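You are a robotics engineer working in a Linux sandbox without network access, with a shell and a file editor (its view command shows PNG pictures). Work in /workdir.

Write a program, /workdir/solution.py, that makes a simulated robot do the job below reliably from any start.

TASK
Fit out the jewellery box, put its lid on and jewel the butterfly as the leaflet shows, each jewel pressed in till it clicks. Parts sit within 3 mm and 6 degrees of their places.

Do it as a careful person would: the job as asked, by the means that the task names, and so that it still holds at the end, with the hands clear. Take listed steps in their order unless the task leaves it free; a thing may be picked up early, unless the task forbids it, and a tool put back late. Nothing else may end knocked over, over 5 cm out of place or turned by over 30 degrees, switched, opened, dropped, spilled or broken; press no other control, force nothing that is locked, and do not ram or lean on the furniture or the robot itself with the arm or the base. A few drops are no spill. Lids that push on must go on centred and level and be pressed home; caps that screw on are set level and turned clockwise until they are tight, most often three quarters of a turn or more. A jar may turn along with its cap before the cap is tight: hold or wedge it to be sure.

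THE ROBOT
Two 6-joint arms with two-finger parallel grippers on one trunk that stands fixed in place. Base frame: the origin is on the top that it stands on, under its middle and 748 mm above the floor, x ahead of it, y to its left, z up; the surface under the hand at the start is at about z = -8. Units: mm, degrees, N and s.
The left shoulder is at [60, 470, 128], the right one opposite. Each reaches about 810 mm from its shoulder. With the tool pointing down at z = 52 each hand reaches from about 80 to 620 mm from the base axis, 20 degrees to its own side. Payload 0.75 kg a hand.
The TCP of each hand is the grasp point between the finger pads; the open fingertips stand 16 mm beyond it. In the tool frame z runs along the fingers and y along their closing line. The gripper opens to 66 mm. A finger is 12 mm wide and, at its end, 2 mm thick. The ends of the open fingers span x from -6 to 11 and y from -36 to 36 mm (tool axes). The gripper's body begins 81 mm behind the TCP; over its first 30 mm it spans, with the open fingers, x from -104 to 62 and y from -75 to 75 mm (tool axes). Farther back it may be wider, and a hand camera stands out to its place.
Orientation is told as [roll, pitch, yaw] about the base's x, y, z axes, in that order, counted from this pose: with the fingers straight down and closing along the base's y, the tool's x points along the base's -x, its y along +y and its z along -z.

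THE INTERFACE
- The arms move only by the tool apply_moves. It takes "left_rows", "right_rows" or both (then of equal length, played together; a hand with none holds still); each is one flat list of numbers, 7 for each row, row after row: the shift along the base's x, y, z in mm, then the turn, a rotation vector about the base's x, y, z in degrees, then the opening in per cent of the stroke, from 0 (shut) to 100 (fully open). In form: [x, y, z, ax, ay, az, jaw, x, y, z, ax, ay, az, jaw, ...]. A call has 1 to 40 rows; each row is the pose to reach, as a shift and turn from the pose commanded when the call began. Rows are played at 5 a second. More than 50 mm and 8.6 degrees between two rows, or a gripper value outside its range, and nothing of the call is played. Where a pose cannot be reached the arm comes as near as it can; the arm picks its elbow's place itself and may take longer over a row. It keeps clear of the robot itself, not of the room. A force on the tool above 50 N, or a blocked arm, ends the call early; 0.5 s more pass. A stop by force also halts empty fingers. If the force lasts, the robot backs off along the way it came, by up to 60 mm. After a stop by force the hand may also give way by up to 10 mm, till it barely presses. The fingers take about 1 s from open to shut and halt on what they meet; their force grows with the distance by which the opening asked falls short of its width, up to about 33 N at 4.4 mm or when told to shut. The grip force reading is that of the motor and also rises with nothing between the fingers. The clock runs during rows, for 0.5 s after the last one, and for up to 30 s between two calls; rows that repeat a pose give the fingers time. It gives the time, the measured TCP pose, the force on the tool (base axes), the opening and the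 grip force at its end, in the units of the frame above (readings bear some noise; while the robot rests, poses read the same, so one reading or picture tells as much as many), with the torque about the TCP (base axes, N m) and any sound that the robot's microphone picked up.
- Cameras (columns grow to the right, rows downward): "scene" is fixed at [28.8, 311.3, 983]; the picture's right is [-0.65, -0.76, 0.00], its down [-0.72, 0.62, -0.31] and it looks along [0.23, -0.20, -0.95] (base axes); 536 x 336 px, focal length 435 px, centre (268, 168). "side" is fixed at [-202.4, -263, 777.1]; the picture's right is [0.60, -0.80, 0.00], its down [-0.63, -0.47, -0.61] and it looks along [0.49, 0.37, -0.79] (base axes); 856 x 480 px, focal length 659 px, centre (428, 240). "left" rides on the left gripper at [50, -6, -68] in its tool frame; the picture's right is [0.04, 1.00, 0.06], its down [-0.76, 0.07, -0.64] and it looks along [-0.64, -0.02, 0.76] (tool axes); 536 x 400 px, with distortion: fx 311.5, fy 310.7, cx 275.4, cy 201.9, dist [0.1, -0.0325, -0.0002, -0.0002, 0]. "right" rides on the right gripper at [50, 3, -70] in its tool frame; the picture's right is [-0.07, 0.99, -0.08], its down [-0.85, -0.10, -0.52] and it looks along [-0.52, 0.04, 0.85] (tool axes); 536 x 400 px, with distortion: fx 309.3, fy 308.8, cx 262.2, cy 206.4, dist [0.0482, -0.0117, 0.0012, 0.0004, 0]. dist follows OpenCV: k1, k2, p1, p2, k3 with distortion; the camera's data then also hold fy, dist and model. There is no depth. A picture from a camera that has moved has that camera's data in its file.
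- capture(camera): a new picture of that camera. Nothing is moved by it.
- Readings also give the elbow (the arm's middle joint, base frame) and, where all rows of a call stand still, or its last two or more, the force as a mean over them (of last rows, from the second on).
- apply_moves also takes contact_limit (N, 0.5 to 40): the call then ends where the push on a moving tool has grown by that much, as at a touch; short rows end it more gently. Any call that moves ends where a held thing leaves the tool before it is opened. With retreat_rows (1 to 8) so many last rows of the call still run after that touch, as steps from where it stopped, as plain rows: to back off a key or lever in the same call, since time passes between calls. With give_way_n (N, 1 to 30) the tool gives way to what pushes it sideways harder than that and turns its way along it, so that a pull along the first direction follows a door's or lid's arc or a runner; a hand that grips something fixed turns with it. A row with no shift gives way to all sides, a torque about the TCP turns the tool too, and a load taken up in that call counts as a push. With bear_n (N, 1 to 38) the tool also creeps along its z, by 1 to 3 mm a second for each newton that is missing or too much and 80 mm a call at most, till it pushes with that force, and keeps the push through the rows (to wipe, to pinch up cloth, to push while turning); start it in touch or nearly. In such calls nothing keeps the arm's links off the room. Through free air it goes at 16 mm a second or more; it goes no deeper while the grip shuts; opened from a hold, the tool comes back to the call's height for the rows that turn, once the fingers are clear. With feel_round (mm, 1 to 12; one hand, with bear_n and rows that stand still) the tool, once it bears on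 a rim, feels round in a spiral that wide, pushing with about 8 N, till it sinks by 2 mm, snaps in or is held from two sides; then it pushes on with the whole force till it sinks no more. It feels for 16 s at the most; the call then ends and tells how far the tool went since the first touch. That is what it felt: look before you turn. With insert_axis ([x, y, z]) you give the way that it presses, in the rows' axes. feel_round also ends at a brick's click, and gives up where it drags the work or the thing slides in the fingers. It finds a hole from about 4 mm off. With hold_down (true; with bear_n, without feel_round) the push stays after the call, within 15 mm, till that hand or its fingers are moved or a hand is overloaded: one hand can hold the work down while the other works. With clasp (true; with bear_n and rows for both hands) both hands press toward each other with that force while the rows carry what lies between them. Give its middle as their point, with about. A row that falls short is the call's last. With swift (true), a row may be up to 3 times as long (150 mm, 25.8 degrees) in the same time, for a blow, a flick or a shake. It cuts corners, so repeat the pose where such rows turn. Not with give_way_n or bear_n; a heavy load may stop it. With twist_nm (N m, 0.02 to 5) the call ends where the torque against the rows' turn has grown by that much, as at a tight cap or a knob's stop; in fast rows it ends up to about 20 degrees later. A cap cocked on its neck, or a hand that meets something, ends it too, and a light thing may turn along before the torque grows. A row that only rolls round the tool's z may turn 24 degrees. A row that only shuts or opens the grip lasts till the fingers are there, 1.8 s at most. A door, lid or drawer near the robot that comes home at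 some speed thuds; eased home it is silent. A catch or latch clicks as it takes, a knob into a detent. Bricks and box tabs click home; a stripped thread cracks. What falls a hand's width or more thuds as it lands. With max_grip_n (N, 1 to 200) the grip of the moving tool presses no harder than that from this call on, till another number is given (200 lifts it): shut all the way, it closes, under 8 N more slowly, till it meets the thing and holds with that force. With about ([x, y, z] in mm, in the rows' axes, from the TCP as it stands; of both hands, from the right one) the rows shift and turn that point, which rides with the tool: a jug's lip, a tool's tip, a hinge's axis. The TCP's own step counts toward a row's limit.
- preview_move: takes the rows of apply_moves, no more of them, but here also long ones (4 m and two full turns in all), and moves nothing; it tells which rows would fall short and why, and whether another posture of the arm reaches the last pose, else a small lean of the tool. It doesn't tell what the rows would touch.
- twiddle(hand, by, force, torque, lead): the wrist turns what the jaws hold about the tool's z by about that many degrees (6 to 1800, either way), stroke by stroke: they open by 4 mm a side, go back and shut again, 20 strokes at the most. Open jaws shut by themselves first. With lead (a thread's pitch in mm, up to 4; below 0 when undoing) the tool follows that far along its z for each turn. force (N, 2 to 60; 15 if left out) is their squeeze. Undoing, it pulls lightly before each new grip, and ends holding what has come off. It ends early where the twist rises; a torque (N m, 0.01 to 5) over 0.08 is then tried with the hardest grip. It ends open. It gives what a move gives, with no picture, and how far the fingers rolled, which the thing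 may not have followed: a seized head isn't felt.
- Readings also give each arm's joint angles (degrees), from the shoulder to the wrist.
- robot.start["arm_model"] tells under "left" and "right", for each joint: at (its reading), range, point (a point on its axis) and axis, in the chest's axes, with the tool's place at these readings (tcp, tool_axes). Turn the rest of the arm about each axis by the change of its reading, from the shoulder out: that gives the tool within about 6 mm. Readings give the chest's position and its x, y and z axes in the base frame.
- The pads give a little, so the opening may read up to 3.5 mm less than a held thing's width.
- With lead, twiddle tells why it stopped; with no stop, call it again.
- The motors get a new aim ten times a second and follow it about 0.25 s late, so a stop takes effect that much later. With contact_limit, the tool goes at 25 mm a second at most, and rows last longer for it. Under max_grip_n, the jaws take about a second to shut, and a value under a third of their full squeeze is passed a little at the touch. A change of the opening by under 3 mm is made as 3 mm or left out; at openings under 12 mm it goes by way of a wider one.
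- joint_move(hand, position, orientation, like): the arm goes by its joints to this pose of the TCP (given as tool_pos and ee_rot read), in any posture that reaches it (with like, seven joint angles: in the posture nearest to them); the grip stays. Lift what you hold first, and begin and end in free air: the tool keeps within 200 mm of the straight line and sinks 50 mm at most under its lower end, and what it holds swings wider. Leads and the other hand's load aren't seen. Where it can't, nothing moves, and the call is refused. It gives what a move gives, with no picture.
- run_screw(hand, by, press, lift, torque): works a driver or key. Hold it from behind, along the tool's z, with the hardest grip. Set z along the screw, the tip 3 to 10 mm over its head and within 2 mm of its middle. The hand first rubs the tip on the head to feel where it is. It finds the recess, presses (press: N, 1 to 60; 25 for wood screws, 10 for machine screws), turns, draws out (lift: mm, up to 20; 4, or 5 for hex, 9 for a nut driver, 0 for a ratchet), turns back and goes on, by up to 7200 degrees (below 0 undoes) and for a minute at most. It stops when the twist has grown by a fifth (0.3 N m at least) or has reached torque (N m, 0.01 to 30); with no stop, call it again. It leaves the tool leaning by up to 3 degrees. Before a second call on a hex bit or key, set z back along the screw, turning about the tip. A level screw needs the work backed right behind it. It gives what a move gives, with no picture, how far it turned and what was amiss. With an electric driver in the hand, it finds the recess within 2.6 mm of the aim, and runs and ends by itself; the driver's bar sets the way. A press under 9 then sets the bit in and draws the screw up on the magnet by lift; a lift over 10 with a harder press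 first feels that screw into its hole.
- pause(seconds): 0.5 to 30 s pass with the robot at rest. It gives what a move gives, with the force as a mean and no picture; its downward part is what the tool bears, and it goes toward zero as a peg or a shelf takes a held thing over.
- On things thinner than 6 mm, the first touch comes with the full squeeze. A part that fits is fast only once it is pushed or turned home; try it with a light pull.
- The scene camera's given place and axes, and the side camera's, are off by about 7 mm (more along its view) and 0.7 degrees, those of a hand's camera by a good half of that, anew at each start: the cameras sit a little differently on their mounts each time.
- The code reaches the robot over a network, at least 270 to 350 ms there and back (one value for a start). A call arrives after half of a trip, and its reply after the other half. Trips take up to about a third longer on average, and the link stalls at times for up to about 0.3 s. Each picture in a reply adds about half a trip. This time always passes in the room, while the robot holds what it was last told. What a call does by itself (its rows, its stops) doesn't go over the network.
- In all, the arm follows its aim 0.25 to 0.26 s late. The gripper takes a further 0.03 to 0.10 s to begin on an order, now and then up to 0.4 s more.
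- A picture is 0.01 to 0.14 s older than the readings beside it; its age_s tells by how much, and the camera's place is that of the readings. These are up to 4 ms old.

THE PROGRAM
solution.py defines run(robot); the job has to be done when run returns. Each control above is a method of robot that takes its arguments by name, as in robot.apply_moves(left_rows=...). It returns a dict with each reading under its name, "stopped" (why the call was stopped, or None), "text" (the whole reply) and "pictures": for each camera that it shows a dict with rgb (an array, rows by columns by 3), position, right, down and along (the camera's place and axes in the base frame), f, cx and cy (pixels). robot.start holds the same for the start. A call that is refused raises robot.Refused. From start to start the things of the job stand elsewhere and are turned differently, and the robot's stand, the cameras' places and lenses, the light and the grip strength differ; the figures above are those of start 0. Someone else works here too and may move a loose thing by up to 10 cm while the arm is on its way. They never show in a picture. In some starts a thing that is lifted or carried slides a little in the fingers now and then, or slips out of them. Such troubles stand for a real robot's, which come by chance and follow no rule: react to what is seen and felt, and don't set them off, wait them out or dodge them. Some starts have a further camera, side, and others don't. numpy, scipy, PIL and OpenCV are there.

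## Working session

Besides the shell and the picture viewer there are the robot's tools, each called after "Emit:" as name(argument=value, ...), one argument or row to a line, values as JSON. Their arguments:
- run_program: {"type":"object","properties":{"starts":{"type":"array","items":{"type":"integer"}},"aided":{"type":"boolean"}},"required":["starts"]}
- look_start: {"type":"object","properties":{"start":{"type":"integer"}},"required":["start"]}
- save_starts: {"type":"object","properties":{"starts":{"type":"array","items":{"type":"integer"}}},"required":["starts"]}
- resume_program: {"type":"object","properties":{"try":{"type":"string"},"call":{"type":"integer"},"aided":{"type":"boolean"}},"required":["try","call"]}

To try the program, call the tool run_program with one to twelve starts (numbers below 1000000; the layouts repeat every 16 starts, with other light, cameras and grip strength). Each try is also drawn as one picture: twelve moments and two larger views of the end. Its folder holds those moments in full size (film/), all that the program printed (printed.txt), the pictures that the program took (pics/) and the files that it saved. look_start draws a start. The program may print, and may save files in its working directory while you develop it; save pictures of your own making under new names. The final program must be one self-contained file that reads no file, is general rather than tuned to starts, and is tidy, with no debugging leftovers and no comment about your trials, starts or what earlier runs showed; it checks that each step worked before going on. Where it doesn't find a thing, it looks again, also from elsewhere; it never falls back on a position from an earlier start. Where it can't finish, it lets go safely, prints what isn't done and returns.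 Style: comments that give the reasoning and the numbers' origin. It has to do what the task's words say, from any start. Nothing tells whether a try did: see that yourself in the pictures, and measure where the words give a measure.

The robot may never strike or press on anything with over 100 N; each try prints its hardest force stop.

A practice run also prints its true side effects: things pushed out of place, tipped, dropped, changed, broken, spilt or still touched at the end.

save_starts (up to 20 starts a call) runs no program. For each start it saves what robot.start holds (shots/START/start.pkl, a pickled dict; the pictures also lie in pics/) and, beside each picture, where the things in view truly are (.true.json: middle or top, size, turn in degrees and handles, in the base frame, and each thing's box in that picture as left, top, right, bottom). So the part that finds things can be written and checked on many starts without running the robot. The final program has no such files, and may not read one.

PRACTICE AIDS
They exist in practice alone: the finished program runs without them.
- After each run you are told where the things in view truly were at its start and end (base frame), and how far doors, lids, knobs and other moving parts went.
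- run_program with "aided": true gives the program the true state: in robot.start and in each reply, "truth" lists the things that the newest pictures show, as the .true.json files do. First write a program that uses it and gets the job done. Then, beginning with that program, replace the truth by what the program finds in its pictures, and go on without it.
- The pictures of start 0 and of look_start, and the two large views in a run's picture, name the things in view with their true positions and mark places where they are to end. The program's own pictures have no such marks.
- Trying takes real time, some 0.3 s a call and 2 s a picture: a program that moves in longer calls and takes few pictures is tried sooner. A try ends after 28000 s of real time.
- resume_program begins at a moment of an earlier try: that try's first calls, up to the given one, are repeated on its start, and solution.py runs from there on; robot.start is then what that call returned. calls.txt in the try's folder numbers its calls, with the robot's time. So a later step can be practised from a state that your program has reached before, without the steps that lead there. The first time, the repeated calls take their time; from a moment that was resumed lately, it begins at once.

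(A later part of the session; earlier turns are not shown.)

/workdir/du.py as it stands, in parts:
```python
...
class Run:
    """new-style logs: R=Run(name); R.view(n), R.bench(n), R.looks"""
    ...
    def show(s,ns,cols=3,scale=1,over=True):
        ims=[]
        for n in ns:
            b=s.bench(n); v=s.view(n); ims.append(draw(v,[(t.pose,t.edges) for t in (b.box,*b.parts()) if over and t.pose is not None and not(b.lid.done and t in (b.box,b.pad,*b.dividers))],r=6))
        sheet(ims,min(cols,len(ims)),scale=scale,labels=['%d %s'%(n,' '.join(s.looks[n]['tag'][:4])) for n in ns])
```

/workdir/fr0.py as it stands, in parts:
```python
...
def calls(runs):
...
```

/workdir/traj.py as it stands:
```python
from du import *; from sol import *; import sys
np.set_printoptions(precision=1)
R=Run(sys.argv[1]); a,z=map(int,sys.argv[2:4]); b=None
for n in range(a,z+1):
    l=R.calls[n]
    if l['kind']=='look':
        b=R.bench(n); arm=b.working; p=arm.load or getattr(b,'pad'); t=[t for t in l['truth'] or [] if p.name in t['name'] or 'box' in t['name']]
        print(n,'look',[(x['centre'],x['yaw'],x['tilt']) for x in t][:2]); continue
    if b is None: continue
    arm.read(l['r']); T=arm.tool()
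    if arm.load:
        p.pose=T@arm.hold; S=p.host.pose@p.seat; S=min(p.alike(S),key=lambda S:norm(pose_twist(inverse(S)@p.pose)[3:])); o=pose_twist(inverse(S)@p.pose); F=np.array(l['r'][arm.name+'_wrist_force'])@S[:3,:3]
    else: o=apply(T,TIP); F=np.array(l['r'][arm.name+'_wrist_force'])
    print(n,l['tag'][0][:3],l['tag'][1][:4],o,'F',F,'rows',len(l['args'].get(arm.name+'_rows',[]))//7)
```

Emit:
run_program(
  starts=[32,35,36,40,43,44,45,47,37,33],
  aided=true,
)

```text
start 32: the program ran to its end; ended at 2270 s after 1003 calls; force stops 0; side effects: none; picture: runs/018_start32/film.png
truly, at the start (base frame, mm): walnut jewellery box middle [338.0, 182.0, 17.0], turned -143.0 degrees; butterfly lid middle [277.0, 400.0, 10.0], turned 4.0 degrees; long divider middle [343.0, -77.0, 17.0], turned 97.0 degrees; short divider middle [368.0, -31.0, 17.0], turned 97.0 degrees; short divider middle [398.0, -28.0, 17.0], turned 97.0 degrees; purple ring pad middle [397.0, -137.0, 18.0], turned -96.0 degrees; large teal jewel middle [246.0, -4.0, 7.0], turned 81.0 degrees; large teal jewel middle [293.0, -40.0, 7.0], turned 119.0 degrees; small pink jewel middle [302.0, -124.0, 7.0], turned -120.0 degrees; small pink jewel middle [256.0, -87.0, 7.0], turned -37.0 degrees; small blue jewel middle [277.0, 46.0, 1.0], turned -121.0 degrees; small blue jewel middle [288.0, 1.0, 7.0], turned -81.0 degrees; large purple jewel middle [221.0, -186.0, 2.0], turned 109.0 degrees; large purple jewel middle [298.0, -82.0, 7.0], turned -164.0 degrees; small teal jewel middle [261.0, -129.0, 7.0], turned -123.0 degrees; small teal jewel middle [307.0, -166.0, 7.0], turned -96.0 degrees
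truly, at the end (base frame, mm): walnut jewellery box middle [341.0, 192.0, 17.0], turned -143.0 degrees; butterfly lid middle [277.0, 400.0, 10.0], turned 4.0 degrees; long divider middle [341.0, 191.0, 16.0], turned 37.0 degrees; short divider middle [317.0, 174.0, 16.0], turned -53.0 degrees; short divider middle [364.0, 209.0, 16.0], turned -53.0 degrees; purple ring pad middle [325.0, 213.0, 29.0], turned -143.0 degrees; large teal jewel middle [246.0, -4.0, 7.0], turned 81.0 degrees; large teal jewel middle [293.0, -40.0, 7.0], turned 119.0 degrees; small pink jewel middle [303.0, -124.0, 7.0], turned -120.0 degrees; small pink jewel middle [256.0, -87.0, 7.0], turned -37.0 degrees; small blue jewel middle [277.0, 46.0, 1.0], turned -121.0 degrees; small blue jewel middle [288.0, 1.0, 7.0], turned -81.0 degrees; large purple jewel middle [221.0, -186.0, 2.0], turned 109.0 degrees; large purple jewel middle [298.0, -82.0, 7.0], turned -164.0 degrees; small teal jewel middle [261.0, -129.0, 7.0], turned -123.0 degrees; small teal jewel middle [308.0, -166.0, 7.0], turned -96.0 degrees
the box is no longer where it was; looking again
the box is nowhere to be seen; looking again
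the ring pad is nowhere to be seen; looking again
the ring pad is nowhere to be seen; looking again
the ring pad is nowhere to be seen; looking again
the ring pad is nowhere to be seen; looking again
the ring pad is nowhere to be seen; looking again
the ring pad is nowhere to be seen; looking again
FAILED ring pad
done 3 calls 1003 cpu 223

start 35: the program ran to its end; ended at 801 s after 333 calls; force stops 0; side effects: none; picture: runs/018_start35/film.png
truly, at the start (base frame, mm): walnut jewellery box middle [291.0, 21.0, 19.0], turned -154.0 degrees; butterfly lid middle [212.0, 249.0, 12.0], turned -12.0 degrees; long divider middle [323.0, -256.0, 19.0], turned 95.0 degrees; short divider middle [349.0, -211.0, 19.0], turned 95.0 degrees; short divider middle [378.0, -209.0, 19.0], turned 95.0 degrees; purple ring pad middle [377.0, -304.0, 21.0], turned 97.0 degrees; large teal jewel middle [229.0, -129.0, 4.0], turned 102.0 degrees; large teal jewel middle [277.0, -260.0, 9.0], turned -87.0 degrees; small pink jewel middle [231.0, -223.0, 9.0], turned 17.0 degrees; small pink jewel middle [239.0, -306.0, 9.0], turned 93.0 degrees; small blue jewel middle [269.0, -177.0, 9.0], turned 46.0 degrees; small blue jewel middle [285.0, -344.0, 9.0], turned 178.0 degrees; large purple jewel middle [243.0, -348.0, 9.0], turned 152.0 degrees; large purple jewel middle [273.0, -219.0, 9.0], turned 146.0 degrees; small teal jewel middle [281.0, -302.0, 9.0], turned 4.0 degrees; small teal jewel middle [235.0, -264.0, 9.0], turned 104.0 degrees
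truly, at the end (base frame, mm): walnut jewellery box middle [291.0, 24.0, 19.0], turned -154.0 degrees; butterfly lid middle [292.0, 23.0, 56.0], turned -154.0 degrees; long divider middle [292.0, 23.0, 18.0], turned -154.0 degrees; short divider middle [266.0, 10.0, 18.0], turned 116.0 degrees; short divider middle [317.0, 36.0, 18.0], turned -64.0 degrees; purple ring pad middle [278.0, 48.0, 19.0], turned -154.0 degrees; large teal jewel middle [229.0, -129.0, 4.0], turned 102.0 degrees; large teal jewel middle [277.0, -260.0, 9.0], turned -87.0 degrees; small pink jewel middle [231.0, -223.0, 9.0], turned 17.0 degrees; small pink jewel middle [239.0, -306.0, 9.0], turned 93.0 degrees; small blue jewel middle [269.0, -177.0, 9.0], turned 46.0 degrees; small blue jewel middle [285.0, -344.0, 9.0], turned 178.0 degrees; large purple jewel middle [243.0, -348.0, 9.0], turned 152.0 degrees; large purple jewel middle [273.0, -219.0, 9.0], turned 146.0 degrees; small teal jewel middle [281.0, -302.0, 9.0], turned 4.0 degrees; small teal jewel middle [235.0, -264.0, 9.0], turned 104.0 degrees
done 5 calls 333 cpu 46

start 36: the program ran to its end; ended at 200 s after 82 calls; force stops 0; side effects: none; picture: runs/018_start36/film.png
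truly, at the start (base frame, mm): walnut jewellery box middle [271.0, 318.0, 18.0], turned 177.0 degrees; butterfly lid middle [224.0, 609.0, 12.0], turned 105.0 degrees; long divider middle [311.0, 49.0, 19.0], turned 91.0 degrees; short divider middle [340.0, 91.0, 19.0], turned 91.0 degrees; short divider middle [370.0, 92.0, 19.0], turned 91.0 degrees; purple ring pad middle [408.0, -46.0, 15.0], turned -6.0 degrees; large teal jewel middle [202.0, 181.0, 4.0], turned 103.0 degrees; large teal jewel middle [354.0, 182.0, 4.0], turned -94.0 degrees; small pink jewel middle [223.0, 48.0, 8.0], turned -60.0 degrees; small pink jewel middle [298.0, 177.0, 3.0], turned -121.0 degrees; small blue jewel middle [222.0, 90.0, 8.0], turned -28.0 degrees; small blue jewel middle [224.0, 6.0, 8.0], turned 80.0 degrees; large purple jewel middle [224.0, -36.0, 9.0], turned -120.0 degrees; large purple jewel middle [264.0, 90.0, 9.0], turned -134.0 degrees; small teal jewel middle [266.0, -36.0, 8.0], turned 27.0 degrees; small teal jewel middle [266.0, 6.0, 8.0], turned -106.0 degrees
truly, at the end (base frame, mm): walnut jewellery box middle [271.0, 318.0, 18.0], turned 177.0 degrees; butterfly lid middle [224.0, 609.0, 12.0], turned 105.0 degrees; long divider middle [311.0, 49.0, 19.0], turned 91.0 degrees; short divider middle [340.0, 91.0, 19.0], turned 91.0 degrees; short divider middle [370.0, 92.0, 19.0], turned 91.0 degrees; purple ring pad middle [408.0, -46.0, 15.0], turned -6.0 degrees; large teal jewel middle [202.0, 181.0, 4.0], turned 103.0 degrees; large teal jewel middle [354.0, 182.0, 4.0], turned -94.0 degrees; small pink jewel middle [223.0, 48.0, 8.0], turned -60.0 degrees; small pink jewel middle [298.0, 177.0, 3.0], turned -121.0 degrees; small blue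 jewel middle [222.0, 90.0, 8.0], turned -28.0 degrees; small blue jewel middle [224.0, 6.0, 8.0], turned 80.0 degrees; large purple jewel middle [224.0, -36.0, 9.0], turned -120.0 degrees; large purple jewel middle [264.0, 90.0, 9.0], turned -134.0 degrees; small teal jewel middle [266.0, -36.0, 8.0], turned 27.0 degrees; small teal jewel middle [266.0, 6.0, 8.0], turned -106.0 degrees
Traceback (most recent call last):
  File "solution.py", line 1881, in run
    if b.board.lost: b.take_stock(); mark(b, 'stock')
                     ~~~~~~~~~~~~^^
  File "solution.py", line 1851, in wrapped
    m = before(*a, **k); r = f(*a, **k); note(name, *after(r, m, *a, **k)); return r
                             ~^^^^^^^^^
  File "solution.py", line 1462, in take_stock
    views, first_time = self.survey(wide), self.board.lost
                        ~~~~~~~~~~~^^^^^^
  File "solution.py", line 1407, in survey
    views.append(self.look_at(self.nearer_arm(point), point, 260))
                 ~~~~~~~~~~~~^^^^^^^^^^^^^^^^^^^^^^^^^^^^^^^^^^^^
  File "solution.py", line 1243, in look_at
    self.travel(arm, min(options, key=lambda T: self.hidden(point, T, arm)))
    ~~~~~~~~~~~^^^^^^^^^^^^^^^^^^^^^^^^^^^^^^^^^^^^^^^^^^^^^^^^^^^^^^^^^^^^^
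  File "solution.py", line 1204, in travel
    self.park()
    ~~~~~~~~~^^
  File "solution.py", line 1198, in park
    self.travel(self.working, pose((300, 1.15 * self.working.shoulder[1], 230), FINGERS_DOWN))
    ~~~~~~~~~~~^^^^^^^^^^^^^^^^^^^^^^^^^^^^^^^^^^^^^^^^^^^^^^^^^^^^^^^^^^^^^^^^^^^^^^^^^^^^^^^
  File "solution.py", line 1212, in travel
    arm.swing(self.lifted(arm, start), self.lifted(arm, T), T)
    ~~~~~~~~~^^^^^^^^^^^^^^^^^^^^^^^^^^^^^^^^^^^^^^^^^^^^^^^^^
  File "solution.py", line 266, in swing
    self.follow(path[1:-1] + [0.25 * path[-2] + 0.75 * path[-1], path[-1]])
    ~~~~~~~~~~~^^^^^^^^^^^^^^^^^^^^^^^^^^^^^^^^^^^^^^^^^^^^^^^^^^^^^^^^^^^^
  File "solution.py", line 248, in follow
    self.play(aims[1:] + aims[-1:])
    ~~~~~~~~~^^^^^^^^^^^^^^^^^^^^^^
  File "solution.py", line 227, in play
    reply = self.robot.apply_moves(**{self.name + "_rows": [float(v) for v in rows]}, **options)
  File "solution.py", line 1797, in g
    r = f(**a); s.n += 1; s.t = r.get('time_s', s.t)
Refused: row 24 steps farther than a row can; nothing moved
done 0 calls 81 cpu 24

start 40: the program ran to its end; ended at 876 s after 357 calls; force stops 0; side effects: none; picture: runs/018_start40/film.png
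truly, at the start (base frame, mm): walnut jewellery box middle [293.0, 136.0, 16.0], turned 95.0 degrees; butterfly lid middle [279.0, 439.0, 10.0], turned -77.0 degrees; long divider middle [326.0, -104.0, 16.0], turned 96.0 degrees; short divider middle [362.0, -71.0, 16.0], turned -95.0 degrees; short divider middle [391.0, -64.0, 16.0], turned 95.0 degrees; purple ring pad middle [397.0, -164.0, 18.0], turned -9.0 degrees; large teal jewel middle [230.0, -30.0, 7.0], turned 169.0 degrees; large teal jewel middle [276.0, -67.0, 7.0], turned 133.0 degrees; small pink jewel middle [238.0, -113.0, 6.0], turned -169.0 degrees; small pink jewel middle [203.0, 16.0, 1.0], turned 82.0 degrees; small blue jewel middle [243.0, -155.0, 6.0], turned 28.0 degrees; small blue jewel middle [285.0, -151.0, 6.0], turned -47.0 degrees; large purple jewel middle [247.0, -197.0, 7.0], turned 107.0 degrees; large purple jewel middle [280.0, -109.0, 7.0], turned 62.0 degrees; small teal jewel middle [289.0, -192.0, 6.0], turned -16.0 degrees; small teal jewel middle [234.0, -71.0, 6.0], turned -156.0 degrees
truly, at the end (base frame, mm): walnut jewellery box middle [294.0, 133.0, 16.0], turned 94.0 degrees; butterfly lid middle [294.0, 133.0, 54.0], turned 94.0 degrees; long divider middle [293.0, 133.0, 15.0], turned 94.0 degrees; short divider middle [291.0, 162.0, 15.0], turned -176.0 degrees; short divider middle [295.0, 104.0, 15.0], turned 5.0 degrees; purple ring pad middle [322.0, 136.0, 17.0], turned 94.0 degrees; large teal jewel middle [229.0, -30.0, 7.0], turned 169.0 degrees; large teal jewel middle [276.0, -67.0, 7.0], turned 133.0 degrees; small pink jewel middle [238.0, -113.0, 6.0], turned -169.0 degrees; small pink jewel middle [203.0, 16.0, 1.0], turned 82.0 degrees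; small blue jewel middle [243.0, -155.0, 6.0], turned 29.0 degrees; small blue jewel middle [285.0, -151.0, 6.0], turned -47.0 degrees; large purple jewel middle [247.0, -197.0, 7.0], turned 107.0 degrees; large purple jewel middle [280.0, -109.0, 7.0], turned 62.0 degrees; small teal jewel middle [289.0, -192.0, 6.0], turned -16.0 degrees; small teal jewel middle [234.0, -71.0, 6.0], turned -156.0 degrees
done 5 calls 357 cpu 48

start 43: the program ran to its end; ended at 872 s after 361 calls; force stops 0; side effects: none; picture: runs/018_start43/film.png
truly, at the start (base frame, mm): walnut jewellery box middle [350.0, 194.0, 23.0], turned -16.0 degrees; butterfly lid middle [276.0, 440.0, 17.0], turned 79.0 degrees; long divider middle [328.0, -57.0, 24.0], turned 88.0 degrees; short divider middle [361.0, -17.0, 24.0], turned 86.0 degrees; short divider middle [391.0, -19.0, 24.0], turned 86.0 degrees; purple ring pad middle [370.0, -126.0, 25.0], turned 166.0 degrees; large teal jewel middle [285.0, -12.0, 14.0], turned 66.0 degrees; large teal jewel middle [282.0, -54.0, 14.0], turned -81.0 degrees; small pink jewel middle [238.0, -93.0, 13.0], turned -73.0 degrees; small pink jewel middle [374.0, 73.0, 8.0], turned -131.0 degrees; small blue jewel middle [243.0, -10.0, 13.0], turned -13.0 degrees; small blue jewel middle [277.0, -138.0, 13.0], turned 98.0 degrees; large purple jewel middle [235.0, -135.0, 14.0], turned -158.0 degrees; large purple jewel middle [246.0, 32.0, 14.0], turned -60.0 degrees; small teal jewel middle [280.0, -96.0, 13.0], turned 105.0 degrees; small teal jewel middle [240.0, -52.0, 13.0], turned -87.0 degrees
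truly, at the end (base frame, mm): walnut jewellery box middle [348.0, 193.0, 23.0], turned -16.0 degrees; butterfly lid middle [349.0, 193.0, 61.0], turned -16.0 degrees; long divider middle [348.0, 193.0, 22.0], turned 164.0 degrees; short divider middle [376.0, 185.0, 22.0], turned 74.0 degrees; short divider middle [320.0, 201.0, 22.0], turned 74.0 degrees; purple ring pad middle [342.0, 166.0, 24.0], turned 163.0 degrees; large teal jewel middle [285.0, -12.0, 14.0], turned 66.0 degrees; large teal jewel middle [282.0, -54.0, 14.0], turned -81.0 degrees; small pink jewel middle [237.0, -93.0, 13.0], turned -73.0 degrees; small pink jewel middle [374.0, 73.0, 8.0], turned -131.0 degrees; small blue jewel middle [243.0, -10.0, 13.0], turned -12.0 degrees; small blue jewel middle [277.0, -138.0, 13.0], turned 98.0 degrees; large purple jewel middle [235.0, -135.0, 14.0], turned -158.0 degrees; large purple jewel middle [245.0, 32.0, 14.0], turned -60.0 degrees; small teal jewel middle [279.0, -96.0, 13.0], turned 105.0 degrees; small teal jewel middle [240.0, -52.0, 13.0], turned -87.0 degrees
done 5 calls 361 cpu 47

start 44: the program ran to its end; ended at 898 s after 366 calls; force stops 0; side effects: none; picture: runs/018_start44/film.png
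truly, at the start (base frame, mm): walnut jewellery box middle [266.0, 6.0, 17.0], turned 172.0 degrees; butterfly lid middle [245.0, 264.0, 11.0], turned 120.0 degrees; long divider middle [331.0, -241.0, 17.0], turned 91.0 degrees; short divider middle [360.0, -198.0, 17.0], turned 91.0 degrees; short divider middle [401.0, -206.0, 17.0], turned 90.0 degrees; purple ring pad middle [379.0, -306.0, 19.0], turned 18.0 degrees; large teal jewel middle [241.0, -159.0, 8.0], turned -161.0 degrees; large teal jewel middle [246.0, -327.0, 8.0], turned -145.0 degrees; small pink jewel middle [245.0, -285.0, 7.0], turned -70.0 degrees; small pink jewel middle [283.0, -158.0, 7.0], turned 36.0 degrees; small blue jewel middle [220.0, -114.0, 2.0], turned -27.0 degrees; small blue jewel middle [300.0, -353.0, 2.0], turned -14.0 degrees; large purple jewel middle [285.0, -242.0, 8.0], turned 58.0 degrees; large purple jewel middle [275.0, -114.0, 3.0], turned -162.0 degrees; small teal jewel middle [287.0, -284.0, 7.0], turned 168.0 degrees; small teal jewel middle [390.0, -110.0, 2.0], turned 115.0 degrees
truly, at the end (base frame, mm): walnut jewellery box middle [266.0, 6.0, 17.0], turned 171.0 degrees; butterfly lid middle [267.0, 6.0, 55.0], turned 171.0 degrees; long divider middle [266.0, 6.0, 16.0], turned 172.0 degrees; short divider middle [238.0, 10.0, 16.0], turned 82.0 degrees; short divider middle [294.0, 2.0, 16.0], turned 81.0 degrees; purple ring pad middle [270.0, 36.0, 18.0], turned 172.0 degrees; large teal jewel middle [241.0, -159.0, 8.0], turned -161.0 degrees; large teal jewel middle [246.0, -327.0, 8.0], turned -145.0 degrees; small pink jewel middle [244.0, -285.0, 7.0], turned -70.0 degrees; small pink jewel middle [283.0, -158.0, 7.0], turned 36.0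 degrees; small blue jewel middle [220.0, -114.0, 2.0], turned -27.0 degrees; small blue jewel middle [300.0, -353.0, 2.0], turned -14.0 degrees; large purple jewel middle [285.0, -242.0, 8.0], turned 58.0 degrees; large purple jewel middle [275.0, -114.0, 3.0], turned -162.0 degrees; small teal jewel middle [286.0, -284.0, 7.0], turned 168.0 degrees; small teal jewel middle [390.0, -110.0, 2.0], turned 115.0 degrees
done 5 calls 366 cpu 46

start 45: the program ran to its end; ended at 1794 s after 702 calls; force stops 0; side effects: none; picture: runs/018_start45/film.png
truly, at the start (base frame, mm): walnut jewellery box middle [263.0, 137.0, 21.0], turned 44.0 degrees; butterfly lid middle [284.0, 441.0, 15.0], turned -148.0 degrees; long divider middle [342.0, -87.0, 22.0], turned 93.0 degrees; short divider middle [370.0, -44.0, 22.0], turned 93.0 degrees; short divider middle [400.0, -42.0, 22.0], turned -87.0 degrees; purple ring pad middle [429.0, -203.0, 18.0], turned -43.0 degrees; large teal jewel middle [250.0, -7.0, 12.0], turned -103.0 degrees; large teal jewel middle [258.0, -175.0, 12.0], turned 58.0 degrees; small pink jewel middle [254.0, -91.0, 11.0], turned 5.0 degrees; small pink jewel middle [298.0, -131.0, 11.0], turned 100.0 degrees; small blue jewel middle [292.0, -5.0, 11.0], turned -87.0 degrees; small blue jewel middle [326.0, -208.0, 6.0], turned -53.0 degrees; large purple jewel middle [296.0, -89.0, 12.0], turned -51.0 degrees; large purple jewel middle [294.0, -47.0, 12.0], turned 5.0 degrees; small teal jewel middle [252.0, -49.0, 11.0], turned -44.0 degrees; small teal jewel middle [256.0, -133.0, 11.0], turned -161.0 degrees
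truly, at the end (base frame, mm): walnut jewellery box middle [254.0, 151.0, 21.0], turned 49.0 degrees; butterfly lid middle [254.0, 151.0, 59.0], turned 49.0 degrees; long divider middle [254.0, 151.0, 20.0], turned 50.0 degrees; short divider middle [272.0, 173.0, 20.0], turned -41.0 degrees; short divider middle [236.0, 129.0, 20.0], turned -41.0 degrees; purple ring pad middle [276.0, 131.0, 22.0], turned -127.0 degrees; large teal jewel middle [250.0, -7.0, 12.0], turned -103.0 degrees; large teal jewel middle [258.0, -175.0, 12.0], turned 58.0 degrees; small pink jewel middle [254.0, -91.0, 11.0], turned 5.0 degrees; small pink jewel middle [298.0, -131.0, 11.0], turned 100.0 degrees; small blue jewel middle [292.0, -5.0, 11.0], turned -87.0 degrees; small blue jewel middle [326.0, -208.0, 6.0], turned -53.0 degrees; large purple jewel middle [296.0, -89.0, 12.0], turned -51.0 degrees; large purple jewel middle [294.0, -47.0, 12.0], turned 5.0 degrees; small teal jewel middle [252.0, -49.0, 11.0], turned -44.0 degrees; small teal jewel middle [256.0, -133.0, 11.0], turned -161.0 degrees
the short divider does not go in; looking again
the short divider does not go in; looking again
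the lid is no longer where it was; looking again
done 5 calls 702 cpu 57

start 47: the program ran to its end; ended at 2578 s after 1029 calls; force stops 1, the hardest at 58 N; side effects: none; picture: runs/018_start47/film.png
truly, at the start (base frame, mm): walnut jewellery box middle [304.0, 167.0, 18.0], turned 105.0 degrees; butterfly lid middle [268.0, 462.0, 11.0], turned -2.0 degrees; long divider middle [293.0, -92.0, 18.0], turned 84.0 degrees; short divider middle [335.0, -53.0, 18.0], turned 87.0 degrees; short divider middle [365.0, -55.0, 18.0], turned 87.0 degrees; purple ring pad middle [370.0, -183.0, 20.0], turned -25.0 degrees; large teal jewel middle [259.0, -49.0, 9.0], turned -104.0 degrees; large teal jewel middle [257.0, -91.0, 9.0], turned -28.0 degrees; small pink jewel middle [254.0, -133.0, 8.0], turned 37.0 degrees; small pink jewel middle [273.0, 35.0, 3.0], turned -41.0 degrees; small blue jewel middle [203.0, 39.0, 3.0], turned 115.0 degrees; small blue jewel middle [212.0, -130.0, 8.0], turned 95.0 degrees; large purple jewel middle [220.0, -5.0, 9.0], turned 165.0 degrees; large purple jewel middle [210.0, -172.0, 9.0], turned -159.0 degrees; small teal jewel middle [252.0, -175.0, 8.0], turned 55.0 degrees; small teal jewel middle [215.0, -88.0, 8.0], turned 123.0 degrees
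truly, at the end (base frame, mm): walnut jewellery box middle [301.0, 171.0, 18.0], turned 105.0 degrees; butterfly lid middle [268.0, 462.0, 11.0], turned -2.0 degrees; long divider middle [301.0, 171.0, 17.0], turned -75.0 degrees; short divider middle [294.0, 199.0, 17.0], turned -165.0 degrees; short divider middle [204.0, 170.0, 38.0], turned 14.0 degrees; purple ring pad middle [370.0, -183.0, 20.0], turned -25.0 degrees; large teal jewel middle [259.0, -49.0, 9.0], turned -104.0 degrees; large teal jewel middle [257.0, -91.0, 9.0], turned -28.0 degrees; small pink jewel middle [254.0, -133.0, 8.0], turned 37.0 degrees; small pink jewel middle [273.0, 35.0, 3.0], turned -41.0 degrees; small blue jewel middle [203.0, 39.0, 3.0], turned 115.0 degrees; small blue jewel middle [213.0, -130.0, 8.0], turned 95.0 degrees; large purple jewel middle [220.0, -5.0, 9.0], turned 165.0 degrees; large purple jewel middle [210.0, -172.0, 9.0], turned -159.0 degrees; small teal jewel middle [252.0, -175.0, 8.0], turned 55.0 degrees; small teal jewel middle [215.0, -88.0, 8.0], turned 123.0 degrees
the left arm fell short: stopped in row 40 (left hand): the force on the tool passed its limit at 58 N (the readings are from after the stop); the commanded pose is now the measured one; looking again
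the box is no longer where it was; looking again
the short divider does not go in; looking again
the short divider is nowhere to be seen; looking again
the short divider is nowhere to be seen; looking again
the short divider is nowhere to be seen; looking again
the short divider is nowhere to be seen; looking again
the short divider is nowhere to be seen; looking again
the short divider is nowhere to be seen; looking again
FAILED short divider
done 2 calls 1029 cpu 277

start 37: the program ran to its end; ended at 785 s after 325 calls; force stops 0; side effects: none; picture: runs/018_start37/film.png
truly, at the start (base frame, mm): walnut jewellery box middle [219.0, 3.0, 16.0], turned 91.0 degrees; butterfly lid middle [222.0, 268.0, 10.0], turned -76.0 degrees; long divider middle [295.0, -300.0, 16.0], turned 85.0 degrees; short divider middle [328.0, -260.0, 16.0], turned 85.0 degrees; short divider middle [348.0, -263.0, 16.0], turned 86.0 degrees; purple ring pad middle [344.0, -388.0, 18.0], turned 41.0 degrees; large teal jewel middle [211.0, -176.0, 1.0], turned 92.0 degrees; large teal jewel middle [249.0, -296.0, 7.0], turned -151.0 degrees; small pink jewel middle [203.0, -334.0, 6.0], turned 103.0 degrees; small pink jewel middle [293.0, -156.0, 1.0], turned -77.0 degrees; small blue jewel middle [207.0, -292.0, 6.0], turned 124.0 degrees; small blue jewel middle [242.0, -379.0, 6.0], turned -168.0 degrees; large purple jewel middle [200.0, -376.0, 7.0], turned 13.0 degrees; large purple jewel middle [252.0, -254.0, 7.0], turned 44.0 degrees; small teal jewel middle [211.0, -250.0, 6.0], turned 167.0 degrees; small teal jewel middle [245.0, -338.0, 6.0], turned 80.0 degrees
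truly, at the end (base frame, mm): walnut jewellery box middle [219.0, 3.0, 16.0], turned 91.0 degrees; butterfly lid middle [220.0, 2.0, 54.0], turned 91.0 degrees; long divider middle [219.0, 3.0, 15.0], turned 91.0 degrees; short divider middle [218.0, 32.0, 15.0], turned -179.0 degrees; short divider middle [219.0, -26.0, 15.0], turned -179.0 degrees; purple ring pad middle [247.0, 5.0, 17.0], turned 90.0 degrees; large teal jewel middle [211.0, -176.0, 1.0], turned 92.0 degrees; large teal jewel middle [250.0, -296.0, 7.0], turned -151.0 degrees; small pink jewel middle [204.0, -334.0, 6.0], turned 103.0 degrees; small pink jewel middle [293.0, -156.0, 1.0], turned -77.0 degrees; small blue jewel middle [208.0, -292.0, 6.0], turned 124.0 degrees; small blue jewel middle [242.0, -379.0, 6.0], turned -168.0 degrees; large purple jewel middle [200.0, -376.0, 7.0], turned 12.0 degrees; large purple jewel middle [253.0, -254.0, 7.0], turned 44.0 degrees; small teal jewel middle [212.0, -250.0, 6.0], turned 166.0 degrees; small teal jewel middle [246.0, -337.0, 6.0], turned 80.0 degrees
done 5 calls 325 cpu 45

start 33: the program ran to its end; ended at 1484 s after 609 calls; force stops 0; side effects: none; picture: runs/018_start33/film.png
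truly, at the start (base frame, mm): walnut jewellery box middle [312.0, 174.0, 23.0], turned 175.0 degrees; butterfly lid middle [324.0, 387.0, 16.0], turned -46.0 degrees; long divider middle [306.0, -86.0, 23.0], turned 81.0 degrees; short divider middle [356.0, -48.0, 23.0], turned 86.0 degrees; short divider middle [398.0, -56.0, 23.0], turned 86.0 degrees; purple ring pad middle [389.0, -180.0, 25.0], turned -61.0 degrees; large teal jewel middle [282.0, 41.0, 8.0], turned 176.0 degrees; large teal jewel middle [280.0, -42.0, 13.0], turned 167.0 degrees; small pink jewel middle [178.0, -125.0, 8.0], turned 132.0 degrees; small pink jewel middle [327.0, 40.0, 8.0], turned -40.0 degrees; small blue jewel middle [274.0, -126.0, 13.0], turned 117.0 degrees; small blue jewel middle [297.0, -198.0, 8.0], turned 60.0 degrees; large purple jewel middle [247.0, -195.0, 8.0], turned -45.0 degrees; large purple jewel middle [277.0, -84.0, 13.0], turned 26.0 degrees; small teal jewel middle [238.0, -39.0, 13.0], turned 108.0 degrees; small teal jewel middle [414.0, -56.0, 8.0], turned 24.0 degrees
truly, at the end (base frame, mm): walnut jewellery box middle [311.0, 175.0, 23.0], turned 175.0 degrees; butterfly lid middle [324.0, 387.0, 16.0], turned -46.0 degrees; long divider middle [310.0, 174.0, 41.0], turned -4.0 degrees; short divider middle [356.0, -48.0, 23.0], turned 86.0 degrees; short divider middle [398.0, -56.0, 23.0], turned 86.0 degrees; purple ring pad middle [389.0, -180.0, 25.0], turned -61.0 degrees; large teal jewel middle [282.0, 41.0, 8.0], turned 176.0 degrees; large teal jewel middle [280.0, -42.0, 13.0], turned 167.0 degrees; small pink jewel middle [178.0, -125.0, 8.0], turned 132.0 degrees; small pink jewel middle [327.0, 40.0, 8.0], turned -40.0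 degrees; small blue jewel middle [274.0, -126.0, 13.0], turned 117.0 degrees; small blue jewel middle [297.0, -198.0, 8.0], turned 60.0 degrees; large purple jewel middle [247.0, -195.0, 8.0], turned -45.0 degrees; large purple jewel middle [277.0, -84.0, 13.0], turned 26.0 degrees; small teal jewel middle [238.0, -39.0, 13.0], turned 108.0 degrees; small teal jewel middle [414.0, -56.0, 8.0], turned 24.0 degrees
the long divider is nowhere to be seen; looking again
the long divider is nowhere to be seen; looking again
the long divider is nowhere to be seen; looking again
the long divider is nowhere to be seen; looking again
the long divider is nowhere to be seen; looking again
the long divider is nowhere to be seen; looking again
FAILED long divider
done 0 calls 609 cpu 487
```

```bash
cd /workdir && cut -c1-210 runs/018_start33/notes.txt | head -34
```

```text
69 167s find_clasp [0.  0.  2.  0.  0.  0.  0.  0.  2.  0.  1.9 2.  0.  2.  0.  0. ]
69 167s table -3.36 [-0.5  0.  -0.   2.3 -2.3 -4.2 -1.9  3.4 -0.9 -0.  -0.   0.1  0.9 -0.1  0.6  0.1  0.1  0. ] [-0.6 -0.3  0.   3.3 -1.9  4.2  1.9 -3.4 -0.  -0.  -0.  -0.1  0.6  0.2  2.6  0.   0.2  0. ] [318.2
69 167s MARK calibrated
114 298s inspect right True ['ring pad'] [ 396.  -178.8   24.1] y-61 t1 TRUE purple ri [ 389 -180   25] y-61 t0 
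114 298s take_stock board [312.5 -84.6  -3.2] y-94 t0; long divider [311.6 -84.   22.2] y81 t0; short divider [361.5 -46.3  22. ] y86 t0; short divider [404.1 -54.4  21.9] y86 t0 [332  42]1 [279 -82]1 [285  44]
114 298s MARK stock
114 298s ===== 0 long divider
118 306s inspect right True ['long divi'] [311.6 -84.3  22.1] y81 t0 TRUE long divi [306 -86  23] y81 t0 
118 306s plan left lean -20 at [0. 0. 4.] cost 4.96 open 14.00 direct 0.2s
123 320s track long divider 3 True 1.00/80 [ 0.6 -0.   1.1 -0.   0.   0.1]
125 323s track long divider 1 True 1.00/82 [-0.4  1.  -0.4  0.  -0.  -0.1]
127 328s lower from [-0.5  0.3  0.1] to [-0.5  0.3  0.1] push 4.20
130 332s check_hold gap 3.00 0.85/57 [-0.3  0.  -0.2 -0.  -0.2 -0.2] slid [ 0.2  0.  -0.2] [-0.  -0.4 -0.2] TRUE long divi [305 -86  56] y81 t0
132 338s check_hold gap 3.00 0.85/56 [ 0.   0.  -0.1 -0.   0.4  0. ] slid [ 0.3  0.  -0.4] [-0.  -0.  -0.2] TRUE long divi [308 175 114] y-5 t5
132 338s track box 3 True 0.93/186 [-0.8 -0.2 -0.1 -0.  -0.   0. ]
134 341s check_hold gap 3.00 0.85/56 [ 0.1  0.  -0.1 -0.   0.   0. ] slid [ 0.4  0.  -0.5] [-0.  -0.  -0.2] TRUE long divi [309 174  78] y-5 t4
134 341s track box 1 True 0.86/159 [ 0.  -0.  -0.2  0.  -0.   0. ]
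140 358s lower from [-0.6 -0.6  4.6] to [-0.5  0.6 -6.8] push 4.40
143 366s check_hold gap 3.00 0.57/39 [-0.   0.  -0.1  0.  -5.5  0.1] slid [-0.3  0.1 -0.4] [-0.  -5.5 -0.1] TRUE long divi [307 175 125] y-5 t4
143 366s track box 3 True 0.94/187 [-1.4  1.1 -0.1 -0.  -0.   0.1]
145 370s check_hold gap 3.00 0.56/35 [-0.2 -0.7 -0.3 -0.2  2.3  0.8] slid [ 1.4 -0.6 -1.3] [-0.1 10.8  0.7] TRUE long divi [306 176  85] y-5 t2
145 370s track box 1 True 0.84/142 [ 0.1  0.2  0.2  0.  -0.  -0.1]
150 388s lower from [-0.2 -0.8 12. ] to [-0.3 -0.8 11.7] push 12.90
153 395s check_hold gap 3.00 0.49/33 [ 0.   0.7 -0.   0.2 -0.6 -0.9] slid [ 1.4 -0.6 -1.3] [-0.1 10.8  0.7] TRUE long divi [305 176 131] y-4 t15
153 395s track box 3 True 0.94/161 [ 0.  -0.3 -0.2 -0.  -0.   0. ]
155 398s check_hold gap 3.00 0.46/31 [ 0.   0.6 -0.   0.1 -0.7 -0.8] slid [ 1.4 -0.6 -1.3] [-0.1 10.8  0.7] TRUE long divi [307 175  93] y-3 t14
155 398s track box 1 True 0.89/179 [-0.3  0.5  0.2 -0.  -0.  -0. ]
161 417s lower from [-0.1  0.   5.4] to [ 0.1 -1.   3.2] push 14.40
165 422s press push 14.30 off [-0.7  0.2 -1.4] clicks 0
172 436s track box 3 True 0.91/511 [ 0.6 -0.  -0.2 -0.   0.  -0. ]
172 436s in_box 0.15/32 [ 3.   1.3  2.2 -0.   0.1  1.5]
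172 436s inspect left FAILED ['long divi'] [317.1 176.7  18.8] y176 t1 TRUE long divi [310 174  41] y-4 t14 off [-0.7  0.2 -1.4  0.3 -0.5  0.2]
193 488s inspect right True ['ring pad'] [ 396.  -178.9   24.1] y119 t1 TRUE purple ri [ 389 -180   25] y-61 t0 
193 488s take_stock board [313.  -84.3  -3.4] y-94 t0; long divider LOST; short divider [362.  -46.   22.1] y86 t0; short divider [404.7 -54.1  22.4] y86 t0 [281 -83]1 [334  41]1 [ 253 -194]1 [283 -40]2 [285  4
```

```bash
cd /workdir && for s in 32 35 37 40 43 44 45 47; do echo == $s; grep "=====\| lower \|press\|TROUBLE\|STOPPED\|heard" runs/018_start$s/notes.txt | cut -c1-110 | awk '/lower/{ if ($0 ~ /from \[.*\] to/) {split($0,a,"from "); split(a[2],b," to "); split(b[2],c," push"); if (b[1]==c[1]) next}} {print}' | head -22 | tr '\n' '|' | sed 's/[0-9]*s //g; s/  */ /g'; echo; done
```

```text
== 32
114 ===== 0 long divider|143 lower from [-4.7 -0.7 16.7] to [-4.5 -0.9 16.1] push 16.60|153 lower from [-4.8 -1. 16.1] to [-4.7 -0.8 15.8] push 15.50|165 lower from [-3.6 -0.8 15.8] to [-3.5 -0.6 13.8] push 19.30|176 lower from [-5.9 -1.2 19.7] to [-5.8 -1.6 19.1] push 12.40|187 lower from [ 0.3 -1.6 12.1] to [ 0.3 -1.9 12. ] push 16.30|197 lower from [-1.6 -1.8 12.9] to [-1.7 -2.5 12.8] push 17.10|207 lower from [-6. -1. 17.2] to [-6. -0.9 16.8] push 11.00|218 lower from [-6.7 -0.4 17.2] to [-6.8 -0.4 17.3] push 12.10|236 lower from [-8.3 -2.6 21.2] to [-5.5 -2.2 11.7] push 16.30|239 TROUBLE the box ino longer where it was|253 TROUBLE the box inowhere to be seen|260 lower from [-2.2 3.3 23.3] to [-2.1 2.4 23.5] push 15.30|299 lower from [-2.2 0.2 4.9] to [-2.2 0.5 0.8] push 13.50|303 prespush 24.70 off [0.8 0.6 0.8] click0|311 ===== 1 short divider|342 lower from [-2.3 0.6 5.9] to [-2.2 0.6 0.1] push 14.80|346 prespush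 22.00 off [-0.6 -0.3 -0.2] click0|353 ===== 2 short divider|385 lower from [-1.9 0.1 5.4] to [-1.9 -0.2 0.9] push 16.20|389 prespush 20.60 off [-1. 0.3 0.7] click0|396 ===== 3 ring pad|
== 35
111 ===== 0 long divider|137 lower from [-0.9 1.1 5.1] to [-0.6 0.8 1.5] push 16.50|141 prespush 20.20 off [-2.2 -1. 1.9] click0|149 ===== 1 short divider|182 lower from [-1.6 -0.6 6.1] to [-1.5 0.2 0.9] push 16.00|186 prespush 20.30 off [1.5 0.1 0.7] click0|193 ===== 2 short divider|224 lower from [-2.1 -1.3 4.2] to [-1.5 -1.7 0.6] push 18.30|228 prespush 20.50 off [-2.3 2.4 0.2] click0|235 ===== 3 ring pad|261 prespush 2.30 off [1.5 0.2 5.7] click0|268 ===== 4 lid|300 lower from [0.2 0.4 9.1] to [-1.2 -0.1 -0.1] push 16.90|307 prespush 39.60 off [-0.3 0.7 -4. ] click0|
== 37
110 ===== 0 long divider|136 lower from [-1.1 -0.5 4.7] to [-1.9 0.1 1.9] push 17.40|140 prespush 21.20 off [-1. -0.1 2. ] click0|147 ===== 1 short divider|177 lower from [-1.7 -0.2 3.5] to [-2. -0.9 0.9] push 17.80|181 prespush 20.40 off [ 1. -1. 0.8] click0|189 ===== 2 short divider|218 lower from [-2.7 0.8 4. ] to [-2.7 -0.1 0.6] push 15.70|222 prespush 21.90 off [ 0.2 -0.2 0.6] click0|229 ===== 3 ring pad|253 prespush 5.90 off [-0.1 -0.6 9.5] click0|260 ===== 4 lid|292 lower from [-0.4 -0.2 9. ] to [-0.7 0.5 -0.4] push 14.50|299 prespush 33.50 off [-0.7 -0.6 -0.3] click0|
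== 40
115 ===== 0 long divider|130 lower from [-0.2 0.3 1.5] to [ 0.2 -0.5 -1.2] push 3.40|145 lower from [0.6 0.8 6.2] to [1. 0.8 2.8] push 15.80|149 prespush 20.90 off [-4. -0.9 2.9] click0|156 ===== 1 short divider|186 lower from [-1.7 -0.9 4.1] to [-1.8 -0.9 -0.5] push 18.20|190 prespush 20.10 off [-1. 0.7 0.4] click0|197 ===== 2 short divider|224 lower from [-1.1 -0.3 4.6] to [-0.8 0.2 1.4] push 16.70|228 prespush 20.80 off [ 2.1 -0.2 1.7] click0|235 ===== 3 ring pad|257 lower from [0.7 0.4 6. ] to [ 2.9 -0.8 3.1] push 16.60|284 prespush 4.50 off [ 0.4 -1.2 9.2] click0|291 ===== 4 lid|324 lower from [-0.2 -0. 10.1] to [-0.6 0.5 -0.6] push 13.40|331 prespush 30.70 off [-0.6 -0.2 -3.6] click0|
== 43
114 ===== 0 long divider|140 lower from [ 0.1 -0.3 4.4] to [-0.9 0.7 0.8] push 12.30|144 prespush 17.90 off [-2.3 -0.4 0.8] click0|151 ===== 1 short divider|180 lower from [-1. 0.5 4.3] to [-0.8 0.8 1.2] push 16.70|184 prespush 19.10 off [-2.4 -0.8 0.8] click0|191 ===== 2 short divider|221 lower from [-1.7 0.6 5.1] to [-1.6 0.6 0.9] push 17.20|225 prespush 18.20 off [-1.4 -0.7 0.1] click0|232 ===== 3 ring pad|255 lower from [-0.6 -0.4 5.5] to [ 0.7 -1.4 1.4] push 17.00|284 prespush 4.30 off [ 0.7 -0. 9.5] click0|291 ===== 4 lid|328 lower from [0.5 0.5 9.1] to [-0.1 0. -0.7] push 10.40|335 prespush 38.50 off [-0.1 -0.1 -3.9] click0|
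== 44
111 ===== 0 long divider|138 lower from [-1.7 0.3 4.5] to [-1.8 0.6 1.1] push 18.00|142 prespush 18.90 off [-1.2 -0.5 1.1] click0|149 ===== 1 short divider|179 lower from [-1.4 -0.2 6.6] to [-2.2 0. 0.9] push 16.50|183 prespush 21.30 off [0.6 0.1 0.7] click0|190 ===== 2 short divider|220 lower from [-3.2 -1.8 25.7] to [-2.3 -1.5 25.4] push 10.10|231 lower from [-2.9 -1.9 25.2] to [-2.9 -1.6 25.4] push 16.10|251 lower from [-1.1 -0.5 22.6] to [-2.5 0.3 -0.9] push 11.90|255 prespush 18.90 off [-0.8 0.3 -1.2] click0|262 ===== 3 ring pad|287 prespush 4.10 off [ 0.1 -0.8 9.8] click0|294 ===== 4 lid|333 lower from [-0.3 0.3 10.6] to [-1. -0.3 -0.5] push 16.20|340 prespush 42.20 off [-0.3 1. -0.4] click0|
== 45
114 ===== 0 long divider|141 lower from [-2. 0.2 5.1] to [-1.9 0.6 1.9] push 19.10|145 prespush 18.40 off [-1.1 -0.5 2. ] click0|152 ===== 1 short divider|190 lower from [-3.2 -0.1 19.2] to [-1.5 -0.5 -5.1] push 12.50|200 lower from [-5.2 0. 18.4] to [-4.5 -0.1 18.7] push 11.30|215 lower from [-5.8 0.3 18.5] to [-5.8 0.2 18.1] push 11.90|227 lower from [-8.1 0.9 18.5] to [-1.2 -0.2 19.5] push 15.50|237 lower from [-7.1 1.3 18.1] to [-1.3 0.1 19. ] push 15.00|249 lower from [-6.9 -0.3 17.6] to [-2.8 -1.1 17.8] push 9.20|259 lower from [-5.1 0.3 17.2] to [-4.4 -0.1 17.2] push 7.10|269 lower from [-6.6 1.4 16.3] to [-2.5 0.5 16.6] push 17.30|279 lower from [-8.3 2. 16.4] to [-2.5 0.2 17.1] push 19.90|289 lower from [-6.5 0.6 16.9] to [-6.8 0.6 16.6] push 9.20|305 lower from [-8.1 -0.7 16.1] to [-4.1 -1. 16.7] push 16.30|316 lower from [-6.6 -1.3 15.7] to [-6.4 -1.4 15.5] push 7.80|317 TROUBLE the short divider doenot go in|332 lower from [-6.6 0.8 15.8] to [-6.4 0.7 15.7] push 7.50|343 lower from [-6.4 0.8 15.5] to [-6.3 0.6 15.4] push 4.50|353 lower from [-5.7 1. 15.2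] to [-5.7 0.9 15. ] push 6.70|366 lower from [-5.9 0.5 15.1] to [-6.1 0.5 15. ] push 11.00|376 lower from [-6.1 1.7 14.2] to [-4.1 0.7 14.5] push 13.80|
== 47
114 ===== 0 long divider|138 lower from [ 3.4 3.8 16.8] to [ 2.2 2.7 16.8] push 12.60|152 lower from [ 3.6 -0. 15.3] to [ 3. 0.6 14.9] push 13.60|164 lower from [ 3.2 -0.6 7.3] to [ 1.5 -1.2 -5.7] push 4.10|175 lower from [ 0.9 -0.4 5.5] to [ 1.2 -0.3 -5.6] push 4.80|184 lower from [ 4.6 0.4 15.6] to [ 4.9 0.8 14.7] push 8.40|193 lower from [-0.5 1.7 6.2] to [1.2 1.8 5.8] push 16.20|197 prespush 18.80 off [-5.2 -2.5 6.4] click0|229 lower from [-1.9 0.7 9.7] to [-0.7 0. 0. ] push 21.50|233 prespush 21.00 off [-2.3 0.1 0.1] click0|240 ===== 1 short divider|269 lower from [-2. -1. 12.8] to [-2.1 -0.5 12.2] push 16.50|279 lower from [ 1.6 -0.9 6.7] to [ 2.6 -0.9 4.7] push 12.60|283 prespush 17.70 off [-5.7 0.3 3.7] click0|307 lower from [0.7 0.4 1.7] to [ 0.3 0.3 -0.2] push 4.10|325 lower from [-2.3 -7.8 11.5] to [-2.1 -6.6 11.3] push 10.00|336 lower from [ 0.3 -10.9 24.7] to [-0.8 -2.4 25.6] push 12.10|346 lower from [ -0.9 -10.7 24.4] to [-1.2 -5.7 25.4] push 11.10|353 STOPPED stopped in row 40 (left hand): the force on the tool passed itlimit at 58 N (the readinga|353 TROUBLE the left arm fell short: stopped in row 40 (left hand): the force on the tool passed itlimi|364 lower from [-1.3 0.4 5.9] to [ 0.5 0.5 -6.9] push 9.20|399 lower from [-2.6 -8.2 15.3] to [-2.9 -6.1 15.1] push 13.00|
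```

```bash
cd /workdir && export OMP_NUM_THREADS=1 && python3 traj.py 018_start33 134 145; python3 traj.py 018_start47 132 142;  python3 traj.py 018_start32 136 147; python3 - <<'EOF'
from du import *
for s in (32,33,35,45,47):
    R=Run(f'018_start{s}')
    print(s,[(n,R.calls[n]['r']['left_grasp_force'],R.calls[n]['r']['left_finger_gap']) for n in range(135,143) if R.calls[n]['kind']!='look'])
R=Run('018_start33'); R.show([134,143,145,155,170,172])
EOF
```

```text
134 look [([312.0, 174.0, 23.0], 175.0, 0), ([309.0, 174.0, 78.0], -5.0, 4)]
135 gli seat [ 2.4 -0.3 50.4  0.  -4.5  0.1] F [-1.7  0.5  4. ] rows 5
136 gli seat [-2.3  0.6  4.4 -0.1 -0.1 -0. ] F [-0.1  1.2  4.5] rows 39
137 gli lowe [-2.2  0.1  1.6  0.   0.  -0.1] F [-2.2  1.2  4.7] rows 3
138 gli lowe [-2.5  0.2 -1.1  0.  -0.1 -0. ] F [-0.2 -0.   5. ] rows 4
139 gli lowe [-2.2  0.  -3.7  0.1  0.1 -0. ] F [-2.   0.9  5.5] rows 4
140 gli lowe [-2.4 -0.6 -7.  -0.1 -0.2  0.1] F [ 4.2 -3.2  4.4] rows 4
141 gli seat [-0.6 -1.7 55.8 -0.4 -1.2 -0.1] F [-2.8  2.3 -6. ] rows 19
142 gli trav [ 3.8 -1.1 94.4 -0.5 -4.9  0.1] F [ 0.1 -0.2 -7.1] rows 10
143 look [([311.0, 175.0, 23.0], 175.0, 0), ([307.0, 175.0, 125.0], -5.0, 4)]
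144 gli trav [ 3.2 -1.6 54.7  0.   0.9 -0. ] F [-11.5   8.8  -1.2] rows 10
145 look [([311.0, 175.0, 23.0], 175.0, 0), ([306.0, 176.0, 85.0], -5.0, 2)]
132 look [([304.0, 167.0, 18.0], 105.0, 0), ([304.0, 170.0, 108.0], 105.0, 5)]
133 gli trav [ 2.9  1.3 57.9 -0.  -4.4  0.1] F [-2.6 -1.7  5.3] rows 10
134 look [([304.0, 167.0, 18.0], 105.0, 0), ([302.0, 169.0, 74.0], 105.0, 5)]
135 gli seat [ 1.9  0.3 49.7  0.1 -2.6 -0.1] F [-2.5  0.4  5.5] rows 5
136 gli seat [-6.8 -4.1 17.7 -0.7  3.4  0.3] F [ 6.7  1.9 24.5] rows 38
137 gli lowe [-5.6 -3.  17.6 -0.5  3.1  0.2] F [-8.1 -3.7  7.5] rows 5
138 gli lowe [-5.6 -3.  17.6 -0.5  3.1  0.2] F [ 1.9 -0.3 12.6] rows 5
139 gli seat [-6.7 -1.  59.  -0.5  3.2  0.2] F [-1.   0.4 -8.7] rows 14
140 gli trav [ 2.  -0.6 96.4 -0.1 -2.   0. ] F [ 1.   0.1 -6.7] rows 10
141 look [([304.0, 167.0, 18.0], 105.0, 0), ([302.0, 174.0, 122.0], 105.0, 5)]
142 swi trav [-0.6 -2.4 62.9 -0.2 11.2  0.7] F [-1.6 -0.7  5.6] rows 9
136 look [([338.0, 182.0, 17.0], -143.0, 0), ([338.0, 182.0, 113.0], -143.0, 3)]
137 gli trav [ 1.5 -1.3 56.  -0.4 -4.5  0.3] F [0.4 1.6 4.6] rows 10
138 look [([338.0, 182.0, 17.0], -143.0, 0), ([338.0, 183.0, 73.0], -143.0, 3)]
139 gli seat [ 1.9 -1.2 48.5 -0.1 -4.2  0.2] F [-0.4  2.4  3.2] rows 5
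140 set seat [ 2.8  0.9 49.8  0.1 -4.5 -0.1] F [-0.6  2.2  3.6] rows 9
141 gli seat [ 2.2  1.  16.6  0.5  0.  -0.3] F [ 3.5 -9.9 27.3] rows 39
142 gli lowe [ 2.3  1.2 16.1  0.7 -0.5 -0.4] F [  2.6 -24.   13. ] rows 5
143 gli lowe [ 2.1  1.2 15.8  0.7 -0.4 -0.1] F [  3.5 -18.3  16.6] rows 6
144 gli seat [-2.2  0.7 57.8  0.4 -0.3  0.4] F [-0.2  1.4 -6.9] rows 14
145 gli trav [ 2.8  0.4 95.   0.1 -4.3  0. ] F [-0.1  1.6 -6.5] rows 10
146 look [([338.0, 182.0, 17.0], -143.0, 0), ([338.0, 181.0, 113.0], -143.0, 1)]
147 gli trav [ 2.6  0.2 56.5  0.1 -6.4 -0.2] F [0.5 0.6 5.2] rows 10
32 [(135, 27.2, 2.9), (137, 26.7, 2.9), (139, 26.7, 2.9), (140, 27.1, 2.9), (141, 26.6, 2.9), (142, 26.7, 2.9)]
33 [(135, 27.2, 3.0), (136, 27.4, 3.0), (137, 27.0, 3.0), (138, 27.4, 3.0), (139, 27.0, 3.0), (140, 27.4, 3.0), (141, 27.1, 3.0), (142, 26.6, 3.0)]
35 [(135, 0.1, 66.0), (136, 0.0, 66.0), (137, 0.0, 66.0), (138, 0.0, 66.0), (139, 0.0, 66.0), (140, 0.1, 66.0), (141, 0.0, 66.0), (142, 0.0, 66.0)]
45 [(136, 24.8, 3.0), (137, 25.8, 3.0), (138, 25.4, 3.0), (139, 25.2, 3.0), (140, 24.8, 3.0), (141, 25.2, 3.0), (142, 25.0, 3.0)]
47 [(135, 20.0, 2.9), (136, 20.5, 3.1), (137, 19.7, 3.1), (138, 20.2, 3.1), (139, 19.9, 2.9), (140, 19.7, 2.9), (142, 19.6, 2.9)]
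```

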